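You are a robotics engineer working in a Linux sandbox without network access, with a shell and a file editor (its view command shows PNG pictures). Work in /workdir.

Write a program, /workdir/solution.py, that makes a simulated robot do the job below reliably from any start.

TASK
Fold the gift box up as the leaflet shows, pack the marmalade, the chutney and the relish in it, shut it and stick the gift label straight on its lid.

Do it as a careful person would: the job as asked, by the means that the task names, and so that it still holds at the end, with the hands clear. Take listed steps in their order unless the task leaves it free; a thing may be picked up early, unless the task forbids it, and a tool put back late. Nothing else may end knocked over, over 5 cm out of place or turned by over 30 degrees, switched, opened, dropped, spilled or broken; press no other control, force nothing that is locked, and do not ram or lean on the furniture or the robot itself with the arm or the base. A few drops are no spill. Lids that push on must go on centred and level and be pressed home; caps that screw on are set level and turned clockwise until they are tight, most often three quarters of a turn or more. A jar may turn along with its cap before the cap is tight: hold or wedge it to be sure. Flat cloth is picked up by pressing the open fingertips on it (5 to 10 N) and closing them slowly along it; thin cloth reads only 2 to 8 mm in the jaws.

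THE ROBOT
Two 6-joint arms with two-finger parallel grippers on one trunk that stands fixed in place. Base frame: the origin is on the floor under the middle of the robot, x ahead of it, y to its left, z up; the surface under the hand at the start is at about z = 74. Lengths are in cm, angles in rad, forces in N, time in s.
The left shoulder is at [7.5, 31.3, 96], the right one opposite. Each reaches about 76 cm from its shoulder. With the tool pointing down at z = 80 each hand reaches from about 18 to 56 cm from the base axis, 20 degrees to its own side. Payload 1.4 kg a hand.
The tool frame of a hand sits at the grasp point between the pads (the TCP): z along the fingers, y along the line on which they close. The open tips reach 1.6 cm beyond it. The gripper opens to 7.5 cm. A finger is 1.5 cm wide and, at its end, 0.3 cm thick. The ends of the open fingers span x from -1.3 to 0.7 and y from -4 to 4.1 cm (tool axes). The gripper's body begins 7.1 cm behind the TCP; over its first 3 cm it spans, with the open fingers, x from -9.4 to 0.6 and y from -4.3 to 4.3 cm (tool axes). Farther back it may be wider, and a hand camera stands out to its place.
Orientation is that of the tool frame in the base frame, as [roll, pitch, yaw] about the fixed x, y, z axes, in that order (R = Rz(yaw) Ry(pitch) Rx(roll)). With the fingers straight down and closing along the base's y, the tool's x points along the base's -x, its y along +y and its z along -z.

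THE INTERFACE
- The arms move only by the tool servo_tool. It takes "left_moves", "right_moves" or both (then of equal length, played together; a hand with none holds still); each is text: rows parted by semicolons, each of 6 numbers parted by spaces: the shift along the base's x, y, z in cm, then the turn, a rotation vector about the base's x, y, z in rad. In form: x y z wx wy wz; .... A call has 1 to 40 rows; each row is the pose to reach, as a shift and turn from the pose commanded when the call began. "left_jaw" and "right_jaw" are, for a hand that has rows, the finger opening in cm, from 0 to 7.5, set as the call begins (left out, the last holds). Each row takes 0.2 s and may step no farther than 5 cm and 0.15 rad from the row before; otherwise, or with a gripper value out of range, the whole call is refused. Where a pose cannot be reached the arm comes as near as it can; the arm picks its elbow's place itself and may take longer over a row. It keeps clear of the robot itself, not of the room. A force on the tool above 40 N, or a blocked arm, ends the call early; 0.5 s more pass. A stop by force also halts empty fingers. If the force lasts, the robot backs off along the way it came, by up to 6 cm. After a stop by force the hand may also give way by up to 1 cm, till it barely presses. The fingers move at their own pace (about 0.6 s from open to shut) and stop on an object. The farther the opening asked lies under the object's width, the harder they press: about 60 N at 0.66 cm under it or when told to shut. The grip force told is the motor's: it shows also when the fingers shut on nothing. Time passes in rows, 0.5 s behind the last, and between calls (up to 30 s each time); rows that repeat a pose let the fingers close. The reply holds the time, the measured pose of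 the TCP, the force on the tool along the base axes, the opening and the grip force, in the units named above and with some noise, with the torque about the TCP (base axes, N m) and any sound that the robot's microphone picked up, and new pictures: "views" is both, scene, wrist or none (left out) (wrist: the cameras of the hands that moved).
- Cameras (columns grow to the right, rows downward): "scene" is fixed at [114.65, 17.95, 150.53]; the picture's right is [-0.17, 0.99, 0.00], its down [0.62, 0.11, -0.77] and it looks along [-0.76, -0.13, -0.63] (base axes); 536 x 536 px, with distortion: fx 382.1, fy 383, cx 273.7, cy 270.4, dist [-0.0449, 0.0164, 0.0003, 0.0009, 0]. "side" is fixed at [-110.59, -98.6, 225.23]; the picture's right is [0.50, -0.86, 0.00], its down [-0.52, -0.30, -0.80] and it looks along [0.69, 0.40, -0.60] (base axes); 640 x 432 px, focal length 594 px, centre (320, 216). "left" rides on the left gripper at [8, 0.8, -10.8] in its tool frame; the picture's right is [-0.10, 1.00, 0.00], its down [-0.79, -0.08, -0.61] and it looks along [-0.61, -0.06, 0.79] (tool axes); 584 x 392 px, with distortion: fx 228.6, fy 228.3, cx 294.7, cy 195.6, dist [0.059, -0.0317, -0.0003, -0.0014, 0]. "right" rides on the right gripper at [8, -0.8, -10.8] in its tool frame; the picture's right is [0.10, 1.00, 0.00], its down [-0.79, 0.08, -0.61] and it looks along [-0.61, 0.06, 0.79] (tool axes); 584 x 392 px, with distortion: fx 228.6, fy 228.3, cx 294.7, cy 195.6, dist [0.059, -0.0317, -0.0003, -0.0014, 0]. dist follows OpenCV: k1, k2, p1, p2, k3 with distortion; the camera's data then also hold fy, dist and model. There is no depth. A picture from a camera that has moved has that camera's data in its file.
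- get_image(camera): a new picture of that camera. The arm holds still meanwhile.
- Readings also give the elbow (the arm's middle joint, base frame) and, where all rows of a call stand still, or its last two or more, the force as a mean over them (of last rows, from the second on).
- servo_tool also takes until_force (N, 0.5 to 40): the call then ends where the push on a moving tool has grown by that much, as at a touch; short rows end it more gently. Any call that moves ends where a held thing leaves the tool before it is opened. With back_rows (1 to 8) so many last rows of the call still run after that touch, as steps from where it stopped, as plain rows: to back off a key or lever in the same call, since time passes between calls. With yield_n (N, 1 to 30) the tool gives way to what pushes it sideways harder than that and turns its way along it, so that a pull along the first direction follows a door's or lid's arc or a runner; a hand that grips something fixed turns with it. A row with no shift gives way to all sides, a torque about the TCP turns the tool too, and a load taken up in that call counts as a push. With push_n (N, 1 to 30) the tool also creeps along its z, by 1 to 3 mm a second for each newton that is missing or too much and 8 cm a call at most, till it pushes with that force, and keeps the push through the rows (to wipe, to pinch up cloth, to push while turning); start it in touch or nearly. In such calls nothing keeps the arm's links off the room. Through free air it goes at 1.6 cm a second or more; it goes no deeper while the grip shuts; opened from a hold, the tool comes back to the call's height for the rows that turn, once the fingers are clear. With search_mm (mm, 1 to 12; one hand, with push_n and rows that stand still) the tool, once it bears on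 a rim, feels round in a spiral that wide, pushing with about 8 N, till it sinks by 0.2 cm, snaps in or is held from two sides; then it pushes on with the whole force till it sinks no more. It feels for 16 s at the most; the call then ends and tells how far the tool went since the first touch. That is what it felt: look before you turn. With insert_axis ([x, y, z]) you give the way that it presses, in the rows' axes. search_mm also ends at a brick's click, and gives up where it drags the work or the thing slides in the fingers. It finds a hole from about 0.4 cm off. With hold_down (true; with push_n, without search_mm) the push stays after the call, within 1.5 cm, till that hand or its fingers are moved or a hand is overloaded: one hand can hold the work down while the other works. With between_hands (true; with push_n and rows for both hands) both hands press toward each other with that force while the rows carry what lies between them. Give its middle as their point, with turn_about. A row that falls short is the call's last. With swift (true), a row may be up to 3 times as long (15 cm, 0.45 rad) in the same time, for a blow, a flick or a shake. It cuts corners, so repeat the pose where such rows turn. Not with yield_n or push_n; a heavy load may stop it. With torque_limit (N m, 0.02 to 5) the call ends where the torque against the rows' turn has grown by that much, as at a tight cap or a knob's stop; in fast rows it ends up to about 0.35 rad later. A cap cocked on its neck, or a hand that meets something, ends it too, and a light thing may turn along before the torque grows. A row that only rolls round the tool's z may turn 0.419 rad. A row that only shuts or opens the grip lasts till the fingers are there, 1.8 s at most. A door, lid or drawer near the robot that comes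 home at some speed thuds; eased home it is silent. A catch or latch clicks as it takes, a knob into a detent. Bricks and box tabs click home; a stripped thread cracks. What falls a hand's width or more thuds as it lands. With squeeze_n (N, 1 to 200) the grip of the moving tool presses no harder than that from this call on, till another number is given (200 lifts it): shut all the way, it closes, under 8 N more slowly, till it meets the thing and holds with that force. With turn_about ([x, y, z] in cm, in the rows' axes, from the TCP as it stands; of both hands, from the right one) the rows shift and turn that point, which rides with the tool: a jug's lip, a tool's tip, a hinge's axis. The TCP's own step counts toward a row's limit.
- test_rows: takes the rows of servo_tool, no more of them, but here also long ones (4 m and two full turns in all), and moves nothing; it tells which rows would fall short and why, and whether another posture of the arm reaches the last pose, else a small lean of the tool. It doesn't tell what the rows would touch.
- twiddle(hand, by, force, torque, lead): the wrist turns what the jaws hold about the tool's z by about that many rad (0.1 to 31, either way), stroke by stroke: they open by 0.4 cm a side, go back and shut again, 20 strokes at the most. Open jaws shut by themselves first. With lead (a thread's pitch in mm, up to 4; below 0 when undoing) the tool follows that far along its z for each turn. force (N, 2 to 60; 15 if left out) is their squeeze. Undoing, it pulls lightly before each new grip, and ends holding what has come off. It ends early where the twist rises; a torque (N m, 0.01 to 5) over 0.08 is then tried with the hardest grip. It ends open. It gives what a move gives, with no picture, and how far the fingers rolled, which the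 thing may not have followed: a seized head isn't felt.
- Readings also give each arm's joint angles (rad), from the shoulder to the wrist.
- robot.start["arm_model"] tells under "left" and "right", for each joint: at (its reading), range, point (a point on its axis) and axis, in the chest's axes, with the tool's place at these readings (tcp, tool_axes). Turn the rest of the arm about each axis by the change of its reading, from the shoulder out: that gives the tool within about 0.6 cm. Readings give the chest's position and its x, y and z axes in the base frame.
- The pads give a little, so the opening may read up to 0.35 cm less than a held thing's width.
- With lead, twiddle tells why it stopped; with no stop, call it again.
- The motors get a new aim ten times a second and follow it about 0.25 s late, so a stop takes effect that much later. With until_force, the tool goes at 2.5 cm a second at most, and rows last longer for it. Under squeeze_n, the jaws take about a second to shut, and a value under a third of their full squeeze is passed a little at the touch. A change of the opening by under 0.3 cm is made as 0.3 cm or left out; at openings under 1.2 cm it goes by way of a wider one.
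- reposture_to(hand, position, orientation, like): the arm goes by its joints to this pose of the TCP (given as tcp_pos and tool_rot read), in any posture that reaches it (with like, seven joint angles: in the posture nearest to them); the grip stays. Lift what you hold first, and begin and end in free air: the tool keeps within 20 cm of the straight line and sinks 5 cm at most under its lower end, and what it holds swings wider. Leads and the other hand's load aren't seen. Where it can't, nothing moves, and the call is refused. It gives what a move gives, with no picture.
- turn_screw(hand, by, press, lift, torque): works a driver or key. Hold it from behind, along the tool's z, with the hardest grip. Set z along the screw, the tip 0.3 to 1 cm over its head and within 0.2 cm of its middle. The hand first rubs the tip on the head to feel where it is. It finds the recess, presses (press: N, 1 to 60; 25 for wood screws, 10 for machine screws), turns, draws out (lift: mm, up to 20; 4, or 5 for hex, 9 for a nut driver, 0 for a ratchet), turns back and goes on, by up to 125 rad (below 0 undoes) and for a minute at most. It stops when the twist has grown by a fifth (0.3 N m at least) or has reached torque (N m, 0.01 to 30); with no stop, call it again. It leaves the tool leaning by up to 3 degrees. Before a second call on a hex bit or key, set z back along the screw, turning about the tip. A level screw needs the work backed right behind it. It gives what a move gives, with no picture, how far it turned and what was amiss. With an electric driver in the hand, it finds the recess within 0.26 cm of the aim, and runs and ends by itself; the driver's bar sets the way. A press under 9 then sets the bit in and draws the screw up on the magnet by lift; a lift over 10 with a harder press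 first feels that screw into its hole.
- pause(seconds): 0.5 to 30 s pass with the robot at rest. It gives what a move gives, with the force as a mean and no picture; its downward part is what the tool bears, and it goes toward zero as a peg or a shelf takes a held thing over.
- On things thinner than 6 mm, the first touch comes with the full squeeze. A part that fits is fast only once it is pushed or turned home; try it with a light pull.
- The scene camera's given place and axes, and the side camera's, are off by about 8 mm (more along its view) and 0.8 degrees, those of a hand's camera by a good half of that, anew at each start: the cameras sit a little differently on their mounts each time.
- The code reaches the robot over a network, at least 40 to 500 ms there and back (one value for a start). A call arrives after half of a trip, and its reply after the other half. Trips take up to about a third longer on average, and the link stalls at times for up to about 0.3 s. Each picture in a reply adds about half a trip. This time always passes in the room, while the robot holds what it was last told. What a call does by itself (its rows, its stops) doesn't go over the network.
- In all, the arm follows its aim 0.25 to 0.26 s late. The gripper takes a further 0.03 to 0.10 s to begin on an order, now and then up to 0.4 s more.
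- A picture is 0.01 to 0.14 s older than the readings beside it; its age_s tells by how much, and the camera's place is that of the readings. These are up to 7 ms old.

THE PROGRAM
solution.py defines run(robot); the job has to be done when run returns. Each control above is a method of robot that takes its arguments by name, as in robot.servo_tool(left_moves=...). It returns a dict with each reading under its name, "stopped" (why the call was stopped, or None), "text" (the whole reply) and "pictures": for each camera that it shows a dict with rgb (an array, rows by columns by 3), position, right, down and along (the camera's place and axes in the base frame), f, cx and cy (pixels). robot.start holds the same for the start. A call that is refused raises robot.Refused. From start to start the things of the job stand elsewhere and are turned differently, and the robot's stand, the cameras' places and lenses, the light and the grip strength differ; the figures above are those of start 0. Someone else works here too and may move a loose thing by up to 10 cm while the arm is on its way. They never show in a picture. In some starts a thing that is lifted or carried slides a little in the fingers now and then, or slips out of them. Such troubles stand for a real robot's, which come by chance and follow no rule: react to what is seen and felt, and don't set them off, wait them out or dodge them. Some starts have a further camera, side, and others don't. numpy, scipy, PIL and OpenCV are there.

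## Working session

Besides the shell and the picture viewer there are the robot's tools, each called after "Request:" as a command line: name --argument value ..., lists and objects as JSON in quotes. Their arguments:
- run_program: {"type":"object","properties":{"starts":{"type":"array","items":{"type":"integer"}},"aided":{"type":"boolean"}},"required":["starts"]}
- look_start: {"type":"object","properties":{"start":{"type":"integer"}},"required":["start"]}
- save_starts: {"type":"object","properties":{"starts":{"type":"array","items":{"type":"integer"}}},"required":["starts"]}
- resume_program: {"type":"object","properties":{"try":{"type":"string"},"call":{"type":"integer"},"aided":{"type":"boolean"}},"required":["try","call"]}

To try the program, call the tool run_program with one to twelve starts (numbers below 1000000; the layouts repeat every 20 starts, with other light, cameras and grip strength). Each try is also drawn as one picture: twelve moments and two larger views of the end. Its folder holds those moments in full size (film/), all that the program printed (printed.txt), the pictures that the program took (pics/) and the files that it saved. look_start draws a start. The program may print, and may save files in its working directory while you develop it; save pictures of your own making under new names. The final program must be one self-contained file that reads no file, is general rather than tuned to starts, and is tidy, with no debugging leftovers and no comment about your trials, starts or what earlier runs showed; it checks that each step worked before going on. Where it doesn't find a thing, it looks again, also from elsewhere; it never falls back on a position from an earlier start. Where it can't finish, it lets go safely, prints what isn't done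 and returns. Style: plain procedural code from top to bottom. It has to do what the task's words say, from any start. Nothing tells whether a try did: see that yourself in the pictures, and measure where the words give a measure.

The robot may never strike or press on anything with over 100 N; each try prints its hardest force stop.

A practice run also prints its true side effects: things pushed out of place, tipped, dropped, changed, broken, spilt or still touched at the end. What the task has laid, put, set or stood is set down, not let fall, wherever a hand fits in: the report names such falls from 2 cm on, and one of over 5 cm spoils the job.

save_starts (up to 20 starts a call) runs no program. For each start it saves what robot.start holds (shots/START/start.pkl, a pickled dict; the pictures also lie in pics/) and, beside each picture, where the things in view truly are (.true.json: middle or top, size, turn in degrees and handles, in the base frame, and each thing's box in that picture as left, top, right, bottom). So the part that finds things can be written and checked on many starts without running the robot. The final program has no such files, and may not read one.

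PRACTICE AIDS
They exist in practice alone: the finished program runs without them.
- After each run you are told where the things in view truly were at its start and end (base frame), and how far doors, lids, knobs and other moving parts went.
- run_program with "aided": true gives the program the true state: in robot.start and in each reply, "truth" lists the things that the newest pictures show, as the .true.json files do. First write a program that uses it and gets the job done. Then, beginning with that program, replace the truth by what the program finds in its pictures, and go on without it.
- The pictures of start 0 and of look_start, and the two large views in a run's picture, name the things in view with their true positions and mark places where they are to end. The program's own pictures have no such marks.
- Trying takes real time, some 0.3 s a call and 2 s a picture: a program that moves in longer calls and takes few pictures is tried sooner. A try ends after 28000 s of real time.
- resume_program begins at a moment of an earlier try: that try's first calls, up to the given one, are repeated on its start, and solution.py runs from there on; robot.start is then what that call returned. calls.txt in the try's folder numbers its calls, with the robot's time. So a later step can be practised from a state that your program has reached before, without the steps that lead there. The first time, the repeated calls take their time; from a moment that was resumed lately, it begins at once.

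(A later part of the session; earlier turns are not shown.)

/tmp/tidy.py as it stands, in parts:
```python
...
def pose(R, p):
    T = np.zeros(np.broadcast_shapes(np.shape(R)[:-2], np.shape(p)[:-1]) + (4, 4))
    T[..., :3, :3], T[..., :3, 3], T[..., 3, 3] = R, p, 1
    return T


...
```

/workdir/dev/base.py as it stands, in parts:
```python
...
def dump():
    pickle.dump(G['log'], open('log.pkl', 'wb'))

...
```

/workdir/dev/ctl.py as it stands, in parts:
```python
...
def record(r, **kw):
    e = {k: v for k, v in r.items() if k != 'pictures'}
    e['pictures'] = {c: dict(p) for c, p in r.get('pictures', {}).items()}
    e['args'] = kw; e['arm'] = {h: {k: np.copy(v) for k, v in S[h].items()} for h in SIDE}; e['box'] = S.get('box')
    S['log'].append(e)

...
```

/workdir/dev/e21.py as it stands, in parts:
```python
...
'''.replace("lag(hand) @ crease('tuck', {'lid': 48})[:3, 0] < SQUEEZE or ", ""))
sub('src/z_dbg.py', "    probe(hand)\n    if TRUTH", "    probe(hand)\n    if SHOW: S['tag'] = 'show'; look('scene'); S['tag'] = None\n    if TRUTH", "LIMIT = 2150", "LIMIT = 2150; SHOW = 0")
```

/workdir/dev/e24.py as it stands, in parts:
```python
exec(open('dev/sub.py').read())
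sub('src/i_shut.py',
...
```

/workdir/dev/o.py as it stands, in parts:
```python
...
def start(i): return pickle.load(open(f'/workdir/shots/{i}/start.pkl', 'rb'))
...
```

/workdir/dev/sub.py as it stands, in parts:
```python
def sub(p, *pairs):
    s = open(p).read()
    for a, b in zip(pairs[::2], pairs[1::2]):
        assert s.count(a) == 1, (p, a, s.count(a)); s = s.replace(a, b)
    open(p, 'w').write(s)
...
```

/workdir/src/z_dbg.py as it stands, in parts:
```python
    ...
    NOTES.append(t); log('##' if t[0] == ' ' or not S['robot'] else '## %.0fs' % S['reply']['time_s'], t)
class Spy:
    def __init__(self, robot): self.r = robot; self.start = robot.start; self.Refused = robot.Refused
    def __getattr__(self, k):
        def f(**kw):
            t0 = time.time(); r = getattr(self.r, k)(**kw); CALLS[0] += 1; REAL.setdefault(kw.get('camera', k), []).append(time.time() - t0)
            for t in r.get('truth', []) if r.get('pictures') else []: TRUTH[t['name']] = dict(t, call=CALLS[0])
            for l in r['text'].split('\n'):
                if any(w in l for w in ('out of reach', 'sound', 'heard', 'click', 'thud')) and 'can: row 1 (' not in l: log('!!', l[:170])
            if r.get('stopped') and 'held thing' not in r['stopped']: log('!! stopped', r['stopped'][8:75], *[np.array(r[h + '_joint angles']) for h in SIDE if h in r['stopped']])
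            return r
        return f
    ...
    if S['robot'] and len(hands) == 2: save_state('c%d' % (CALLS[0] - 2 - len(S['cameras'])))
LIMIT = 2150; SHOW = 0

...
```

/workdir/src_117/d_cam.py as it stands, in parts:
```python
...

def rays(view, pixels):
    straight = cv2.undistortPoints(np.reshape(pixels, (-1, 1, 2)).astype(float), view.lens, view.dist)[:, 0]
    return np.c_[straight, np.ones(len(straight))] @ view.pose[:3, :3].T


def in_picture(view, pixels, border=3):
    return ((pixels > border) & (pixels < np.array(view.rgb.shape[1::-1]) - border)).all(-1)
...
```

```bash
cd /workdir; sed -n 1310,1784p /tmp/tidy.py | cut -c1-240
```

```text
# ---------------------------------------------------------------- ways to fold

def attitudes():
    """Tool axes spread evenly from pointing down to pointing level."""
    k = np.arange(170) + 0.5
    tilt, toward = np.arccos(1 - k / 170), k * np.pi * (3 - 5 ** 0.5)
    return (turn(EZ, toward[:, None]) @ turn(EY, tilt[:, None]) @ turn(EZ, np.arange(0, 360, 15) * DEG - toward[:, None]) @ DOWN).reshape(-1, 3, 3)


ATTITUDES = attitudes()
STEEP = ATTITUDES[ATTITUDES[:, 2, 2] < -0.72][::5]
NAIL = np.array([0, 0, 1.35])
ON_BASE = [(x, y) for x in (-3.5, 0, 3.5) for y in (1, 4.5, 8)]
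ON_FLAP = [(x, y) for x in (-4.5, -2, 1, 4) for y in (14.5, 15.7)]


def presses(hand, spots, scenes, force, level=CARD):
    """Poses in which the shut fingers press on spots of level card and are clear of everything in all scenes, and their room."""
    spots, axes = np.repeat([[x, y, level + 0.3] for x, y in spots], len(STEEP), 0), np.tile(STEEP, (len(spots), 1, 1))
    poses = placed(axes, apply(S['box'], spots), NAIL)
    spare = slack_of_reachable(hand, Step(poses, 0, -force * EZ, touch=lying()), alone=True)
    spots, poses, spare = (part[spare > -0.3] for part in (spots, poses, spare))
    middles, now = body(hand, ik(hand, poses)[0], 0), panel_frames()
    for changes in scenes:
        moved = {name: frame for name, frame in panel_frames(changes).items() if not np.allclose(frame, now[name])}
        if 'box' in changes:
            step = Step(placed(poses[:, :3, :3], apply(changes['box'], spots), NAIL), 0, -force * EZ, TIP, changes, lying())
            spare = np.minimum(spare, slack_of_reachable(hand, step, spare > -0.3, True))
        elif moved:
            spare = np.minimum(spare, card_slack(middles, moved, ()))
    if not (spare > -0.3).any():
        raise Trouble('the %s hand has no room to hold the box' % hand)
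    return Step(poses[spare > -0.3], 0, -force * EZ), spare[spare > -0.3]


def best_plans(hand, plans, costs, purpose, alone=True):
    spare = rate(hand, plans, alone)
    costs = tightness(spare).max(0) + tightness(spare).mean(0) + costs + 0.1 * S['retry'] * np.random.default_rng(S['retry']).random(len(plans))
    if spare.min(0).max() < -0.4:
        raise Trouble('the %s hand has no room to %s' % (hand, purpose))
    return [(plans[k], costs[k]) for k in np.argsort(costs) if spare[:, k].min() >= -0.4][:12]


def cheapest(choices, *planners):
    """The choice for which the best plans of all planners together cost least."""
    costs = {}
    for choice in choices:
        with suppress(Trouble):
            costs[choice] = sum(planner(choice)[1] for planner in planners)
    return min(costs, key=costs.get, default=choices[0])


def hold_for(hand, rated, spots, force=18, level=CARD):
    """Picks the plan for a hand and the place of the other hand that go together best, holds the box down there and takes the hand to its start."""
    holder, scenes = other(hand), [step.folds for step in rated[0][0] if step.folds]
    if min(box_room(S['box'][None], changes) for changes in scenes) < min(0.3, box_room(S['box'][None]) - 0.1):
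        raise Trouble('the card has no room to be folded')
    holds, spare = presses(holder, [(x, y * SIDE[holder]) for x, y in spots], scenes[::-1], force, level)
    balls = bodies(holder, holds)
    stays = (np.abs(holds.pose - S[holder]['goal'].pose) < [0.05, 0.05, 0.05, 0.5]).all((1, 2)) & S[holder]['holding']
    room = np.array([np.min([arms_slack(balls, bodies(hand, step)) for step in steps[::-2]], 0) for steps, _ in rated])
    spin = np.array([np.max([abs(np.cross(apply(step.pose, step.point) - apply(holds.pose, TIP), step.force)[:, 2]) for step in steps], 0) for steps, _ in rated])
    costs = 0.03 * spin + 0.04 * np.linalg.norm(apply(holds.pose, TIP) - S['box'][:3, 3], axis=1) + tightness(spare) + 3 * tightness(room / 5) + 0.7 * holds.pose[:, 2, 2] - stays + 99 * (room < 0) + [[cost] for _, cost in rated]
    plan, hold = np.unravel_index(costs.argmin(), costs.shape)
    if room[plan, hold] < 0:
        raise Trouble('the hands have no room side by side')
    T, steps = holds.pose[hold], rated[plan][0]
    goals = {one: way for one, way, idle in [(holder, [Step(shift(2 * EZ) @ T)], stays[hold]), (hand, steps, S[hand]['laden'] or S[hand]['goal'] is steps[0])] if not idle}
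    if goals:
        approach(goals)
    if holder in goals:
        move({holder: [Step(T), Step(T, force=holds.force)]}, pace=0.7, rest=0)
        S[holder]['holding'] = True
    return steps


def slide_box(target, force=7):
    """Slides the blank over the table under the fingertips of both hands."""
    start = S['box']
    scenes = [{'box': between(start, target, t)} for t in np.linspace(0.24, 1.2, 5)]  # the card creeps back under the fingers
    ways = {}
    for hand, s in SIDE.items():
        spots = [(x, s * y) for x in (-3.5, 0, 3.5) for y in ((7, 12, 15) if S['folds'][hand + ' outer'] < 5 else (6.5,))] + [(9, s * 12), (18, s * 12)] * bool(S['folds']['back'] + S['folds']['lid'] < 6)
        holds, spare = presses(hand, spots, scenes, force, LABEL_SEAT[2] if shut() else CARD)
        inmost = (s * apply(inv(start), bodies(hand, holds)[1])[..., 1] - RADII)[:, :-len(FOREARM)].min(1)
        T = holds.pose[np.argmin(tightness(spare) + tightness(inmost / 4) + 0.7 * holds.pose[:, 2, 2])]
        places = [apply(box @ inv(start) @ T, NAIL) for box in [start] + [scene['box'] for scene in scenes]]
        rub = [(0.38 + 0.15 * shut()) * force * (b - a) / (np.linalg.norm(b - a) + 0.05) for a, b in zip(places, places[1:])]
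        ways[hand] = [Step(T), Step(T, force=-force * EZ)] + [Step(placed(T[:3, :3], p, NAIL), force=f - force * EZ) for p, f in zip(places, rub[:1] + rub)]
    approach({hand: [Step(shift(2 * EZ) @ way[0].pose)] for hand, way in ways.items()})
    move(ways, pace=0.6)
    move({hand: [S[hand]['goal']._replace(force=S[hand]['goal'].force + lag(hand) * [1.3, 1.3, 0])] for hand in SIDE})
    note_box(target)
    move({hand: [Step(way[-1].pose), Step(shift(2.5 * EZ) @ way[-1].pose)] for hand, way in ways.items()}, rest=0)


def across(frame, tilt, lean, flip):
    """Tool axes that close across a crease: tilted in the sense of the fold, and leaning along the crease."""
    return frame[:3, :3] @ folded(tilt) @ turn(EX, lean * DEG) @ turn(EZ, flip * np.pi / 2) @ DOWN


def pad_end(lean, flip, half):
    """The lowest point of a pad; half is its distance from the jaws' middle toward the panel's free edge."""
    return np.array([0.6 * np.sign(lean * flip), -flip * half, 1.6])


def pinch_up(hand, name, places):
    """Starts a fold in a panel that lies on the table: one fingertip stands before the edge, the other behind the crease; they close, and the hand tips over."""
    frame, rest, length = crease(name), S['folds'][name] * DEG, panel_length(name)
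    span = length * np.cos(rest)
    jaw, tilt = min(7.5, span + 1.2), 37 - S['folds'][name] * ('inner' in name)
    touch, gap = lying(0.8), (jaw - span) / 2 + (0, 0, 0.3, -0.15)[S['retry'] % 4]

    def plan(place, lean, flip):
        heel, toe = pad_end(lean, flip, -jaw / 2), pad_end(lean, flip, jaw / 2)

        def step(point, out, height, tilt, down=0):
            return Step(placed(across(frame, tilt, lean, flip), apply(frame, [out, place, height - CARD / 2]), point), jaw, -down * EZ, point, None, touch)
        return [step(toe, span + gap + 0.2, 2 + length * np.sin(rest), -4), step(toe, span + gap, 1, -4), step(toe, span + gap, 0, -4), step(toe, span + gap, 0, -4, 5),
                *(step(heel, span + gap - jaw, *part) for part in [(CARD, -2.5, 15), (0.4, tilt / 2, 18), (0.4, tilt, 15), (1, tilt), (4.4, tilt / 2)])]
    most = 12 if S['retry'] > 1 and S['folds'][name] < 2.5 and S['patience'] < 5 else 30
    choices = [(place, lean, flip) for place in places for lean in range(-most, most + 1, 6) for flip in (1, -1)]
    steps = best_plans(hand, [plan(*choice) for choice in choices], [0.0007 * lean ** 2 for _, lean, _ in choices], 'pinch the ' + name)[0][0]
    approach({hand: steps})
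    miss = ZERO
    for _ in range(4):
        move({hand: [step._replace(pose=shift(miss) @ step.pose) for step in steps[1:4]]}, pace=0.4, rest=0)
        if abs((lag(hand) - miss) @ frame[:3, 0]) < 0.22:
            break
        miss = miss + 0.8 * (lag(hand) - miss) * [1, 1, 0]
    toe, heel = steps[3].point, steps[4].point
    stand = placed(steps[4].pose[:3, :3], [*apply(where(hand), toe)[:2], TABLE], toe)
    move({hand: [Step(stand, jaw, -20 * EZ, (2 * heel + toe) / 3)]}, pace=0.3)
    set_jaw(hand, span - 0.6, 1, squeeze_n=12)
    heel = heel * [1, opening(hand) / jaw, 1]
    foot = np.minimum(apply(where(hand), heel), [np.inf, np.inf, TABLE + 0.4])
    move({hand: [step._replace(pose=placed(step.pose[:3, :3], foot, heel), jaw=span - 0.6, point=heel) for step in steps[5:7]]}, rest=0)
    set_jaw(hand, 7.5, squeeze_n=200)
    move({hand: [step._replace(jaw=7.5) for step in steps[7:]]}, pace=1.5, spin=0.08, rest=0)
    note_fold(name, S['folds'][name] + tilt)


def scoop(name, stance, jaw, tilt, angle, push=1, out=0, up=0):
    """The step in which the outer finger of the open hand bears on a panel's edge or, once the panel leans away, on its back."""
    place, lean, flip = stance
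    frame, length = crease(name), panel_length(name)
    depth = np.interp(angle, [55, 85, 120], [np.clip((length * np.sin(S['folds'][name] * DEG) - 0.35) / np.cos(tilt * DEG), 0.3, 1.8), 2.4, 1.8])
    tip = folded(angle) @ [length, place, -CARD / 2] - depth * folded(max(angle, 90 + tilt)) @ EX + out * EX + up * folded(tilt) @ EZ
    force = push * frame[:3, :3] @ folded(angle) @ [-np.interp(angle - tilt, [30, 70], [3, 0]), 0, resistance(name, angle) / np.hypot(*tip[::2])]
    point = pad_end(lean, flip, jaw / 2)
    return Step(placed(across(frame, tilt, lean, flip), apply(frame, tip), point), jaw, force, point, {name: angle}, lying() + (name,))


def scoop_to(name, stance, jaw, first, last, end):
    rest = S['folds'][name]
    return ([scoop(name, stance, jaw, first, rest, 0, out, up) for out, up in [(1, 2.5), (1, 0), (0.1, 0)]]
            + [scoop(name, stance, jaw, np.interp(angle, [60, 90], [first, last]), angle) for angle in np.linspace(rest, end, int((end - rest) / 14) + 2)])


def stances(places, most=33):
    return [(place, lean, flip) for place in places for lean in np.linspace(-most, most, 7) for flip in (1, -1)]


def sweep_over(hand, name, places, end):
    """Folds a panel whose edge is off the table far over, and lets it come back gently."""
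    rest = rest_after(name, end)

    def plan(stance, first, last):
        back = [scoop(name, stance, 3.5, last, rest + part * (end - rest), part) for part in (0.75, 0.5, 0.25)]
        return scoop_to(name, stance, 3.5, first, last, end) + back + [scoop(name, stance, 3.5, last, rest, 0, 1, up) for up in (0, 5)]
    choices = [(stance, first, last) for stance in stances(places) for first, last in [(-8, 0), (-15, -15), (-22, -10), (-30, -15)]]
    steps = hold_for(hand, best_plans(hand, [plan(*choice) for choice in choices], [0.006 * abs(stance[1]) + 0.05 * first for stance, first, _ in choices], 'fold the ' + name), ON_BASE)
    low = [step for step in steps[1:-5] if step.folds[name] < max(65, S['folds'][name] + 1)]
    move({hand: low}, pace=0.4)
    follow(hand, steps[1 + len(low):-5] + steps[-6:-5], pace=0.5)
    move({hand: steps[-5:]}, rest=0)
    note_fold(name, end)


def take_up(hand, name, places, course, spots=None):
    """Raises a panel whose edge is off the table till the fingers can grip it, and carries it through a list of folds."""
    upright = panel_frames({name: 90})[name]

    def plan(stance, first):
        grip = scoop(name, stance, 4.5, 0, 90, 0, 2.1)

        def carried(folds, jaw=0, back=0):
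            T = panel_frames(folds)[name] @ inv(upright) @ grip.pose @ shift([0, 0, -back])
            return Step(T, jaw, carrying_force(folds, name, T[:3, 3]) * (jaw == 0), ZERO, folds, grip.touch)
        return (scoop_to(name, stance, 4.5, first, 0, 90) + [scoop(name, stance, 1.5, 0, 90)] + [carried(folds) for folds in [{name: 90}] + course]
                + [carried(course[-1], 3.5), carried(course[-1], 3.5, 3.5)])
    choices = [(stance, first) for stance in stances(places) for first in (-22, -15, -8, -1)]
    rated = best_plans(hand, [plan(*choice) for choice in choices], [0.004 * abs(stance[1]) + 0.04 * first for stance, first in choices], 'raise the ' + name)
    split = -len(course) - 2
    steps = hold_for(hand, [(steps[:split] if spots else steps, cost) for steps, cost in rated], ON_BASE)
    steps = next(whole for whole, _ in rated if whole[0] is steps[0])
    move({hand: steps[1:split - 4]}, pace=0.4, rest=0)
    follow(hand, steps[split - 4:split - 1] + steps[split - 2:split - 1], pace=0.4)
    move({hand: [steps[split - 1]]}, pace=0.4, rest=0)
    set_jaw(hand, 0, 1)
    S[hand]['laden'] = True
    if spots:
        hold_for(hand, [(steps[split - 1:], 0)], spots)
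    move({hand: steps[split:-2]})
    S[hand]['laden'] = False
    set_jaw(hand, 3.5, 1)
    S['folds'].update(course[-1])
    move({hand: steps[-2:]}, rest=0)


def carrying_force(folds, held, point):
    """The push at a point of the held panel that keeps the first of the folds against its crease, with a little pull away from the crease."""
    name = next(iter(folds))
    frame, torque = crease(name, folds), resistance(name, folds[name])
    if name != held:
        point, torque = crease(held, folds)[:3, 3], torque - resistance(held, folds[held], 90)
    arm = apply(inv(frame), point) * [1, 0, 1]
    return frame[:3, :3] @ (np.cross(-EY, arm) * torque / (arm @ arm) + unit(arm))


def attitude_chain(spares):
    """The cheapest smooth chain of attitudes through stations; each of spares gives the room at its station for the attitudes wanted."""
    turns = np.zeros((len(ATTITUDES), 1))
    chains, costs, least = np.zeros((1, 0), int), np.zeros(1), np.full(1, 9.0)
    for spare_at in spares:
        spare = spare_at(turns.min(1) < 0.5)
        total = costs + np.where(turns < 0.5, 2 * turns ** 2, 1e9)
        kept = np.argsort(total.min(1) + tightness(spare))[:np.clip((spare > -1).sum(), 1, 300)]
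        before = total.argmin(1)[kept]
        chains, costs, least = np.c_[chains[before], kept], total[kept, before] + tightness(spare[kept]), np.minimum(least[before], spare[kept])
        turns = np.arccos(np.clip((ATTITUDES.reshape(-1, 9) @ ATTITUDES[kept].reshape(-1, 9).T - 1) / 2, -1, 1))
    best = np.argmin(costs + len(spares) * tightness(least))
    return least[best], ATTITUDES[chains[best]]


def push_plan(hand, name, end, course, alone=True):
    """The start, the way there and the way back for a fingertip that folds an upright panel. For each angle, course gives the point of the flat blank on whose back it bears, and the other folds that yield meanwhile."""
    rest, back = S['folds'][name], rest_after(name, end)
    angles, sense = np.linspace(rest, end, int(abs(end - rest) / 18) + 2), np.sign(end - rest)

    def step(finger, R, angle, torque=0, gap=0):
        point, folds = course(angle)
        touched = min(PANELS, key=lambda panel: outside(PANELS[panel].corners, np.array(point)))
        T, radius = panel_frames({name: angle, **folds})[touched], (point - PANELS[name].hinge[:2]) @ PANELS[name].out[:2]
        reach = 0.3 + np.abs(T[:3, 2] @ R)[..., :2] @ [0.3, 0.15 * (finger == 0)]
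        nail = NAIL + 2.65 * finger * EY
        at = apply(T, [*point, CARD / 2]) - np.multiply.outer(reach + gap + CARD / 2, sense * T[:3, 2])
        return Step(placed(R, np.maximum(at, [-np.inf, -np.inf, TABLE + 1.4]), nail), 5 * abs(finger), torque / radius * T[:3, 2], nail, {name: angle, **folds}, () if gap else (touched,))

    def room(finger, angle, gap, wanted):
        spare = slack_of_reachable(hand, step(finger, ATTITUDES, angle, gap=gap), wanted, alone)
        spare, bearing, folds = np.minimum(spare, 4 * spare), step(finger, ATTITUDES, angle), course(angle)[1]
        for sway in [{fold: folds[fold] + off} for fold in folds for off in (-7, 7)] or [{}]:
            spare = np.minimum(spare, slack_of_reachable(hand, bearing._replace(folds={name: angle, **sway}), spare > -0.25, alone))
        return spare
    plans = []
    for finger in (0, 1, -1):
        plans.append(attitude_chain([partial(room, finger, angle, np.interp(angle, [50, 110], [1.5, 0.8])) for angle in angles]) + (finger,))
        if plans[-1][0] > 0.1:
            break
    spare, chain, finger = max(plans, key=lambda plan: plan[0])
    steps = [step(finger, R, angle, resistance(name, angle)) for R, angle in zip(chain, angles)]
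    if spare < -0.4:
        raise Trouble('the %s hand has no room to fold the %s' % (hand, name))
    way = [(R, angle) for R, angle in zip(chain, angles) if sense * (angle - back) > -18][::-1]
    return (step(finger, chain[0], rest, gap=1.5), steps,
            [step(finger, R, angle, sense * max(sense * resistance(name, angle, end), 0)) for R, angle in way] + [step(finger, *way[-1], gap=0.8)])


def push_over(hand, name, end, course):
    start, forth, back = push_plan(hand, name, end, course)
    hold_for(hand, [([start] + forth, 0)], ON_BASE + [(0, 13)])
    move({hand: forth}, pace=0.6, rest=2)
    move({hand: back}, spin=0.06, rest=0)
    note_fold(name, end)


def fold_ear(hand, name):
    """The finger bears low and far out, for a new crease is stiffer than the wall's; the wall first rises under the push and then sags."""
    wall = PANELS[name].parent
    rest, now, most = S['folds'][name], S['folds'][wall], min(S['most'][wall], 77)
    risen = np.interp(rest, [0, 20, 40], [0.7 * most + 0.3 * now + 9, now + 6, now])

    def course(angle):
        lean = np.interp((angle - rest) / (157 - rest), [0, 0.15, 0.5, 1], [now, risen, risen - 3, min(now, most - 15)])
        return (PANELS[wall].hinge[0] + PANELS[wall].out[0] * np.interp(angle, [0, 60], [2.25, 2.5]), np.interp(angle, [60, 110], [13.5, 13]) * SIDE[hand]), {wall: lean}
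    if locked(other(hand)):
        carry_box(other(hand), S['box'])
        push_held(hand, name, 157, [course(90)[0]])
    else:
        push_over(hand, name, 157, course)


def push_back_wall(hand):
    push_over(hand, 'back', 146, lambda _: ((11, 6 * SIDE[hand]), {}))


def raise_side(hand):
    """Slips a finger under the front edge of a side's inner wall and swings the whole side up, without bending it any further."""
    outer, inner, s = hand + ' outer', hand + ' inner', SIDE[hand]
    jaw, end = 5.5, 86

    def plan(tilt, yaw):
        R = S['box'][:3, :3] @ turn(EZ, -s * yaw * DEG) @ turn(EY, -tilt * DEG) @ turn(EZ, s * np.pi / 2) @ DOWN

        def step(angle, bend=0, ahead=0.6, up=0):
            folds = {outer: angle, inner: S['folds'][inner] + bend}
            edge = apply(panel_frames(folds)[inner], [-5.15, s * np.interp(angle, [0, 60], [22, 21]), 0])
            point = np.array([0.6, -np.sign(R[2, 1]) * jaw / 2, 1.6 - np.interp(angle, [20, 60], [under / -R[2, 2], 2.4])])
            return Step(placed(R, edge + S['box'][:3, :3] @ [ahead, 0, up], point), jaw, ZERO, point, folds, (inner,))
        return ([step(start, 0, -2, 3), step(start, 0, -2), step(start)] + [step(angle, 16) for angle in np.linspace(start + 5, end, 7)]
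                + [step(angle, 8) for angle in (70, 55)] + [step(38), step(36, 0, -3)])
    start, under = S['folds'][outer], np.clip(apply(panel_frames()[inner], [0, s * 22, 0])[2] - TABLE - 0.6 - (0, 0.35, 0.15, 0.5)[S['retry'] % 4], 0.25, 1.5)
    choices = [(tilt, yaw) for tilt in (42, 47, 52) for yaw in range(-24, 25, 8)]
    rated = best_plans(hand, [plan(*choice) for choice in choices], [0.04 * abs(yaw - 17) - 0.02 * tilt for tilt, yaw in choices], 'raise its side')
    steps = hold_for(hand, rated, ON_BASE)
    for k in range(1, 10, 2):
        move({hand: steps[k:k + 2]}, pace=0.5)
    move({hand: steps[11:]}, pace=0.5)
    note_fold(outer, end - 8)


def pull_side_up(hand):
    """Raises a side by a grip on its inner wall, when that has become too limp to lift it."""
    take_up(hand, hand + ' inner', (-1, 0, 1), [{hand + ' outer': a, hand + ' inner': b} for a, b in [(20, 70), (50, 45), (80, 20), (94, 10), (70, 25), (50, 35)]])


def wall_grip(name, stance, angle, jaw, out=0, down=0):
    """The step in which the fingers reach over a wall from its top."""
    place, lean, flip = stance
    frame, double = crease(name), name.endswith('outer')
    tip = apply(frame, folded(angle) @ [3.3 + out, place, 0.33 * double])
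    return Step(placed(across(frame, angle - 90, lean, flip), tip, TIP), jaw, -down * EZ, TIP, {name: angle}, tuple(panel for panel in PANELS if panel.split()[0] == name.split()[0] and 'wing' not in panel))


def carry_box(hand, target):
    """Takes the box by the finished wall on the hand's side, or by the front wall if the wing stands over that, slides it to a pose and keeps hold of it there."""
    start, winged = S['box'], S['folds'][hand + ' wing'] > 60 and locked(other(hand))

    def plan(stance):
        steps = [wall_grip('front' if winged else hand + ' outer', stance, 90, *part) for part in [(4, 5), (4, 0), (0, 0, 1.5)]]
        return steps + [steps[-1]._replace(pose=box @ inv(start) @ steps[-1].pose, folds={'box': box}) for box in (between(start, target, t) for t in (0.33, 0.67, 1))]
    choices = stances((-4.5, 4.5) if winged else (-2, 0, 2), 42)
    steps = best_plans(hand, [plan(stance) for stance in choices], [0.005 * abs(stance[1]) for stance in choices], 'take the box')[0][0]
    approach({hand: steps})
    move({hand: steps[1:2]})
    set_jaw(hand, 0, 1, squeeze_n=30)
    S[hand]['clicked'] = not S['robot'] or winged or 0.4 < opening(hand) < 1.6
    check(S[hand]['clicked'], 'no finished wall is in the hand')
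    move({hand: steps[2:] + [steps[-1]._replace(force=-7 * EZ)]})
    note_box(target)


def ear_hold(hand):
    """Steps that lay a finger's back edge across the back ear of the hand's side and draw the back wall upright by it, till the other finger bears on the front ear."""
    ears, s = (hand + ' back ear', hand + ' front ear'), SIDE[hand]

    def plan(lean, swing):
        R = across(crease('front'), 0, s * lean, -s) @ turn(unit([1, 0, -1]), s * swing * DEG)
        jaw = 2.8 * np.cos(swing * DEG) - 1
        edge = np.array([-1.8, -s * (jaw / 2 + 0.3), 0.25])

        def step(part, down=0, ahead=0, inward=0, height=0):
            folds = {name: S['folds'][name] + part * (end - S['folds'][name]) for name, end in [('back', 92), (ears[0], 90)]}
            at = apply(panel_frames(folds)[ears[0]], [10.9, 13.6 * s, CARD / 2])
            return Step(placed(R, at + height * EZ, edge), jaw, S['box'][:3, :3] @ [-ahead, -s * inward, -down], edge, {**folds, 'front': 90, 'lid': min(S['folds']['lid'], -1)}, ears)
        return [step(0, height=2.5), step(0), step(0, 7)] + [step(part, 7, 1.5) for part in (0.2, 0.4, 0.6, 0.8, 1)] + [step(1, 8, 4.5), step(1, 17, 1, 1.5)]
    choices = [(lean, swing) for lean in range(18, 43, 6) for swing in (0, 10, 20, 30)]
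    return best_plans(hand, [plan(*choice) for choice in choices], [0.01 * (swing - lean) for lean, swing in choices], 'hold the walls up')[0][0]


def hold_walls_up(hand):
    """Sets the front and back walls upright and keeps them so with one hand."""
    helper, drawing = other(hand), ear_hold(hand)
    rest = S['folds']['front']
    plans = [[wall_grip('front', stance, *part) for part in [(rest, 4.5, 5), (rest, 4.5), (91, 0), (91, 3), (91, 3, 5)]] for stance in stances((3 * SIDE[hand], 4.5 * SIDE[hand]))]
    room = np.array([min(arms_slack(bodies(helper, steps[k]), bodies(hand, drawing[-1])) for k in (2, 4)) for steps in plans])
    steps = best_plans(helper, plans, 3 * tightness(room / 3), 'take the front wall')[0][0]
    approach({helper: steps})
    move({helper: steps[1:2]})
    set_jaw(helper, 0, 1, squeeze_n=30)
    move({helper: steps[2:3]})
    S['folds']['front'] = 90
    travel({hand: drawing})
    move({hand: drawing[1:3]}, pace=0.4)
    move({hand: drawing[3:]}, pace=0.4)
    S['folds'].update({'back': 90, hand + ' back ear': 90})
    set_jaw(helper, 3, 1, squeeze_n=200)
    move({helper: steps[4:]}, rest=0)


def stand_by(hand, steps):
    """The other hand leaves the finished wall. Walls that lie flat on each other are hard to shear, so it then stands behind the box as a stop."""
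    let_go(other(hand))
    if S['robot'] and opening(hand) < 1.2:
        with suppress(Trouble):
            hold_for(hand, [(steps, 0)], [(x, 10.85) for x in (-2, 0, 2)], 12, 0)
    if not S[other(hand)]['holding']:
        park(other(hand))


def roll_over(hand):
    """Takes the half-raised side between the open fingers from outside, pushes it upright and turns its inner wall down. Then the hand grips both walls and leans inward, which shears the inner one down till its tabs click."""
    outer, top, inner = (hand + part for part in (' outer', ' top', ' inner'))
    frame, touch = crease(outer), (outer, top, inner, hand + ' front ear', hand + ' back ear')
    bent, firm = np.interp(roll(hand), [35, 90], [0, 1]), locked(other(hand))
    clear = apply(inv(frame) @ panel_frames()[inner], [0, 20.2 * SIDE[hand], -1.6]) + [3.1 + 2.5 * bent, 0, -3.1 - bent]

    def plan(first, last, lean, flip):
        def step(out, height, tilt, jaw, wall=90, rolled=180, push=0, down=0):
            point, place = np.array([0, -flip * max(jaw, 0.95) / 2, 1.6]), np.interp(rolled, [110, 140], [first, last])
            folds = {outer: wall, top: rolled / 2, inner: rolled / 2} if wall else None
            return Step(placed(across(frame, tilt, lean, flip), apply(frame, [out, place, height]), point), jaw, -push * frame[:3, 0] - down * EZ, point, folds, touch if wall else ())
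        return [step(*clear[::2], -45, 4.4, 0, 0), step(5.5, 4.6 - bent, -45, 4.4, 70, 25, 1), step(2.8, 5 - bent, -45, 4.4, 82, 25, 1.5), step(0.9, 5.1 - bent / 2, -42, 4.4, 90, 50, 3, 2),
                step(0.5, 5 - bent / 2, -25, 4.4, 90, 85, 2.5, 2), step(0.4, 4.6 - bent / 2, -10, 4.4, 90, 110, 2, 3), step(0.4, 3.5, -4, 4.4, 90, 140, 1.5, 4), step(0.14, 3.7, 0, 0, down=2),
                step(0.35, 5.5, 0, 1.4), step(0.14, 5.5, 0, 0)] + [step(0.14, 5.2, tilt, 0, down=9) for tilt in (18, 25 + 7 * firm)] + [step(0.6, 5.5, 4, 2), step(1.2, 6, 0, 4), step(1.2, 9, 0, 4)]
    choices = [(first, last, lean, flip) for first, last in [(0, 0), (0, 1.5), (0, -1.5), (1, -1), (-1, 1)] for lean in range(-42, 43, 6) for flip in (1, -1) if last * lean > -55 or S['patience'] > 4]
    steps = best_plans(hand, [plan(*choice) for choice in choices], [0.004 * abs(lean) + 0.03 * abs(first - last) for first, last, lean, _ in choices], 'roll its side over', firm)[0][0]
    S[hand]['clicked'] = False
    travel({hand: steps})
    move({hand: steps[1:7]}, pace=0.4)
    check(lag(hand)[2] > -2.2, 'the fingers are caught on top of the wall')
    move({hand: steps[7:8]}, rest=3)
    if opening(hand) > 2.8:
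        play(hand, steps[13:], rest=0)
        raise Trouble('the inner wall has not come down')
    if firm:
        stand_by(hand, steps[7:12])
    for _ in range(7):
        last = S[hand]['clicked']
        for step in steps[8:12]:
            move({hand: [step]}, rest=1 + 2 * (step.jaw != S[hand]['goal'].jaw))
        if last:
            break
    play(hand, steps[12:], spin=0.05, rest=0)
    S[hand]['clicked'] |= S['folds'][outer] > 80 or not S['robot']
    S['folds'].update(steps[-1].folds)


def raise_back(hand):
    """Takes the lid's flap, and by it swings the lid and the back wall as far over as there is room."""
    course = [dict(back=a, tuck=b) for a, b in [(20, 70), (50, 45), (80, 20), (110, -10), (142, -48), (153, -60), (130, -35), (105, -15), (85, 0)]]
    course = [folds for folds in course if S['folds']['back'] < folds['back'] < 150 or folds['back'] > 150 and box_room(S['box'][None], folds) > 0.3]
    take_up(hand, 'tuck', SIDE[hand] * np.array([0, 3, 5.5]), course, ON_FLAP)
    S['folds'].update(back=68, lid=8, tuck=-16)


def push_held(hand, name, end, points, act=play):
    """Bends a panel while the other hand has hold of the box, at the first of the points where there is room."""
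    try:
        start, forth, back = push_plan(hand, name, end, lambda _: (points[0], {}), False)
    except Trouble:
        if not points[1:]:
            raise
        return push_held(hand, name, end, points[1:], act)
    travel({hand: [start]})
    follow(hand, forth + forth[-1:], act, pace=0.6)
    act(hand, back, spin=0.06, rest=0)
    note_fold(name, end)


def close_side(hand):
    """Rolls a half-raised side over the ears, while the other hand keeps the walls upright and the box in its place."""
    holder = other(hand)
    if locked(holder):
        carry_box(holder, S['box'])
    else:
        hold_walls_up(holder)
    if S['folds']['lid'] > -8:
        push_held(hand, 'lid', -50, [(21.5, place * SIDE[holder]) for place in (6, 3, 0)])
    survey([hand])
    check(min(S['folds']['front'], S['folds']['back']) > 80, 'the walls are not upright')
    roll_over(hand)
```

```bash
cd /workdir; sed -n 1215,1309p /tmp/tidy.py; sed -n 1785,1845p /tmp/tidy.py
```

```text
    return max(found, key=lambda one: one[1])


def card_state():
    return np.array([*S['box'][:2, 3], heading(S['box']) / DEG] + [S['folds'][name] for name in NAMES[1:]], float)


def note_box(T):
    """The jars in the box go along with it."""
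    for name in filter(packed, JARS):
        S['blocks'][name] = jar_block(apply(T @ inv(S['box']), S['blocks'][name].pose[:3, 3]))
    S['box'] = T


def fit_sprung(views, sides):
    """Seeks the card as it stands when the tabs of some sides have not held."""
    folds = S['folds']
    S['folds'] = {**folds, **{side + part: angle for side in sides for part, angle in [(' outer', 48), (' top', 41), (' inner', 63)]}}
    if not any(map(locked, SIDE)):
        S['folds'].update(front=73, back=66)
    found = fit_card(views, [card_state()])
    S['folds'] = folds
    return found


def track(views, least):
    """Takes the box's pose and its folds from the views, if they fit at least so well."""
    state, fit = fit_card(views, [card_state(), S['seen']])
    rolled = [side for side in SIDE if roll(side) > 150 and state[STATE.index(side + ' outer')] > 70 and not any(map(packed, JARS))]
    sagging = state[STATE.index('back')] < 77
    if doubtful := [side for side in rolled if fit < 0.42 or sagging or S['seen'][STATE.index(side + ' outer')] < 70]:
        sprung = fit_sprung(views, doubtful)
        state, fit = sprung if sprung[1] > fit + (0 if sagging else 0.1 if fit < 0.42 else 0.05) else (state, fit)
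    if fit > least:
        note_box(on_table(*state[:3] * [1, 1, DEG]))
        S['folds'].update(zip(NAMES[1:], state[3:]))
        S['folds'].update(dict.fromkeys([*filter(fast, NAMES), *(side + ' outer' for side in filter(locked, SIDE)), *['lid', 'tuck'] * shut()], 90))
        S.update(seen=card_state(), views=views, most={name: max(S['most'][name], S['folds'][name]) for name in NAMES})
    return fit > least


def turn_cameras(hands, points, offset):
    """Takes hands to places near an offset from the box, mirrored for the right hand, from which their cameras see some points."""
    for hand in hands:
        let_go(hand)
    steps, goals = {}, {hand: S[hand]['goal'] for hand in hands}
    for hand in hands:
        steps[hand] = viewpoint(hand, points, S['box'][:3, 3] + np.multiply(offset, [1, SIDE[hand], 1]))
        set_goal(hand, steps[hand])
    for hand in hands:
        set_goal(hand, goals[hand])
    travel({hand: [steps[hand]] for hand in hands})


def survey(hands=tuple(SIDE)):
    """Looks how the box stands and how far each crease is folded, from other places too if need be. A hand that holds the box leaves it last."""
    if not S['robot']:
        return travel({hand: [parked(hand)] for hand in hands})
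    rims = place_marks(state_frames(card_state()[None]), EDGE_MARKS[EDGE_MARKS[:, 7] == 0][::4], ZERO)[0][0]
    for *offset, least in [(-6, 19, 30, 0.37), (4, 14, 34, 0.34), (-10, 26, 36, 0.3), (0, 24, 28, 0.26)]:
        last = [hand for hand in hands if S[hand]['holding']] or list(filter(busy, hands))
        try:
            for some in filter(None, [[hand for hand in hands if hand not in last], last]):
                turn_cameras(some, rims, offset)
        except Trouble:
            for hand in last:
                let_go(hand)
            continue
        for hand in hands:
            anchor(hand)
        if track([look(name) for name in [*hands, *S['cameras']]], least):
            return
    raise Trouble('the box is not to be made out')


def box_unmoved(hands):
    """Tells from a glance whether the box is where it is thought to be; if so, the hands make up for the little that they are off until they travel again."""
    if not S['robot']:
        return True
    views = [look(name) for name in [*hands, *S['cameras']][:3]]
    state, fit, cameras = refine_card(views, card_state(), card_state(), (6, 4, 3, 2, 1.5))
    errors = [S['box'] @ inv(on_table(*state[:3] * [1, 1, DEG])) @ camera @ inv(view.pose) for view, camera in zip(views, cameras)]
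    slips = {hand: (error @ where(hand) - where(hand))[:3, 3] * [1, 1, 0] for hand, error in zip(hands, errors)}
    if fit < 0.22 or np.abs(list(slips.values())).max() > 1:
        return False
    for hand in hands:
        S[hand]['base'] = shift(0.85 * slips[hand]) @ S[hand]['base']
    return True


def approach(plans):
    travel(plans)
    check(box_unmoved(plans), 'the box has been moved')


# ---------------------------------------------------------------- packing

IN_JAR = np.array([-0.2, 0, 0.5])


def jar_plan(hand, name, lean, spot=None):
    """Steps that reach down over a jar where it stands, or else on a spot, and their cost."""
    block = S['blocks'].pop(name)
    top = jar_top(apply(S['box'], [*spot, 0])[:2]) if spot else block.pose[:3, 3]
    wide, rise = (5.2 + 0.5 * (spot is None), 7) if in_box(top) else (7.5, 4)
    plans = [[Step(placed(R, top + height * EZ, IN_JAR), wide) for height in (rise, 0.5, -1.3)] for R in turn(EZ, np.arange(0, 360, 10) * DEG) @ turn(EY, -lean * DEG) @ DOWN]
    rolls = ik(hand, np.array([where(hand)] + [steps[0].pose for steps in plans]))[0][:, 5]
    try:
        if spot and not in_box(top) and min(-outside(S['table'], top), *(block_distance(thing, top - JAR_HEIGHT * EZ) for thing in S['blocks'].values())) < 4:
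            raise Trouble('there is no room for a jar beside the box')
        return best_plans(hand, plans, 0.004 * lean + 0.02 * abs(rolls[1:] - rolls[0]), 'move a jar')[0]
    finally:
        S['blocks'][name] = block


def holds_jar(hand):
    return abs(opening(hand) - 2 * JAR_RADIUS + 0.2) < 0.4


def set_jar_down(hand, steps):
    move({hand: [step._replace(jaw=0) for step in steps[1:]] + [Step(steps[-1].pose, 0, -2.5 * EZ)]}, pace=0.7)
    S[hand]['laden'] = False
    check(holds_jar(hand), 'the jar has slipped from the hand')
    move({hand: [Step(steps[-1].pose)]}, rest=0)
    set_jaw(hand, steps[-1].jaw, 1)
    move({hand: steps[1::-1]}, rest=0)


def move_jar(hand, name, spot):
    """Takes a jar and stands it on a spot, given in the box's frame; if it can't get there, it is put back. The hand leans alike at both ends of the way."""
    if S['robot']:
        seek_jar(hand, name)
    lean = cheapest((0, 12, 24, 32, 38, 45), partial(jar_plan, hand, name), partial(jar_plan, hand, name, spot=spot))
    take = jar_plan(hand, name, lean)[0]
    travel({hand: take})
    S['blocks'][name] = jar_block(ZERO)
    try:
        move({hand: take[1:]})
        set_jaw(hand, 0, 1, squeeze_n=200)
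        check(holds_jar(hand), 'the %s is not in the hand' % name)
        S[hand]['laden'] = True
        move({hand: [Step(shift(6 * EZ) @ take[-1].pose)]}, rest=0)
        for _ in range(3):
            put = jar_plan(hand, name, lean, spot)[0]
            carry(hand, put, ZERO)
            if box_unmoved([hand]):
                break
            survey([other(hand)])
        set_jar_down(hand, put)
    finally:
        if S[hand]['laden'] and holds_jar(hand):
            carry(hand, take, ZERO)
            set_jar_down(hand, take)
        note_jar(name, apply(where(hand), IN_JAR)[:2])
```

```bash
cd /workdir; cat > dev/e25.py <<'E'
exec(open('dev/sub.py').read())
R = '''def rays(view, pixels):
    straight = cv2.undistortPoints(np.reshape(pixels, (-1, 1, 2)).astype(float), view.lens, view.dist)[:, 0]
    return np.c_[straight, np.ones(len(straight))] @ view.pose[:3, :3].T


'''
sub('src/d_cam.py', R, '')
sub('src/z_dbg.py', "class Spy:\n    def __init__(self, robot): self.r = robot;", R + '''def record(k, kw, r):
    pickle.dump((k, kw, r and {**r, 'pictures': {n: {**p, 'rgb': cv2.imencode('.png', np.asarray(p['rgb']), [cv2.IMWRITE_PNG_COMPRESSION, 1])[1]} for n, p in (r.get('pictures') or {}).items()}}), open('replies.pkl', 'ab'))
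class Spy:
    def __init__(self, robot): record('start', None, robot.start); self.r = robot;''',
"t0 = time.time(); r = getattr(self.r, k)(**kw); CALLS", "t0 = time.time(); r = None\n            try: r = getattr(self.r, k)(**kw)\n            finally:\n                with suppress(Exception): record(k, kw, r)\n            CALLS",
"LIMIT = 2150", "LIMIT = 2200")
sub('src/z_dbg.py', "    def __init__(self, robot): record('start', None, robot.start); self.r = robot; self.start = robot.start; self.Refused = robot.Refused\n", "    def __init__(self, robot):\n        with suppress(Exception): record('start', None, robot.start)\n        self.r = robot; self.start = robot.start; self.Refused = robot.Refused\n")
E
python3 dev/e25.py; df -h /workdir | tail -1; du -sh runs/117_start100; for d in runs/117_start1*; do echo -n "${d##*start}:$(tail -1 $d/calls.txt | cut -d' ' -f2)/$(grep -o 'real [0-9]*' $d/printed.txt | cut -d' ' -f2) "; done; echo; sleep 45; cat /tmp/a /tmp/b | grep -oE "^[0-9]+ \S+ [0-9]+s|crease_.*"
```

```text
/dev/vda        252G   24G   58G  29% /
183M	runs/117_start100
100:1396.5/4182 102:1730.1/5227 103:1703.8/4833 104:1425.1/4215 107:1326.8/3898 111:1384.8/4129 113:1694.7/4756 115:1495.5/4500 116:1271.4/3749 117:1533.8/4401 118:1103.3/3368 119:1452.8/4296 
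16 OK 65s
crease_.l;shut_li.l; [42. 0. 16.] n0;move_la.r
2 OK 72s
crease_.r;shut_li.l;move_la.r
3 OK 39s
crease_.l;shut_li.l;move_la.r
18 OK 86s
crease_.l;shut_li.l; [38. -6. 16.] n0;move_la.r
13 OK 44s
crease_.l;shut_li.l;move_la.r
15 OK 69s
crease_.l;shut_li.l;move_la.r
```

```bash
cd /workdir; sed -i 's/LIMIT = 2200/LIMIT = 2000/' src/z_dbg.py; rm -rf src_121; cp -r src src_121; python3 dev/strip.py /workdir/dev/tidy_121.py; ./mk dev/f1.py; tail -3 solution.py; python3 - <<'E'
import pickle, glob, os
os.chdir('/tmp'); import sys; sys.path.insert(0,'/workdir'); import solution
st = pickle.load(open(sorted(glob.glob('/workdir/shots/*/start.pkl'))[0],'rb')); solution.record('start', None, st); print(os.path.getsize('/tmp/replies.pkl')); os.remove('/tmp/replies.pkl')
E
pgrep -f dry.py
```

```text
lines 2287 longest 228 unused set()
    load_state(robot, FROM); wrapped(job)
def job(robot): whole_run(robot)
def run(robot): scratch(robot, job)
1716487
```

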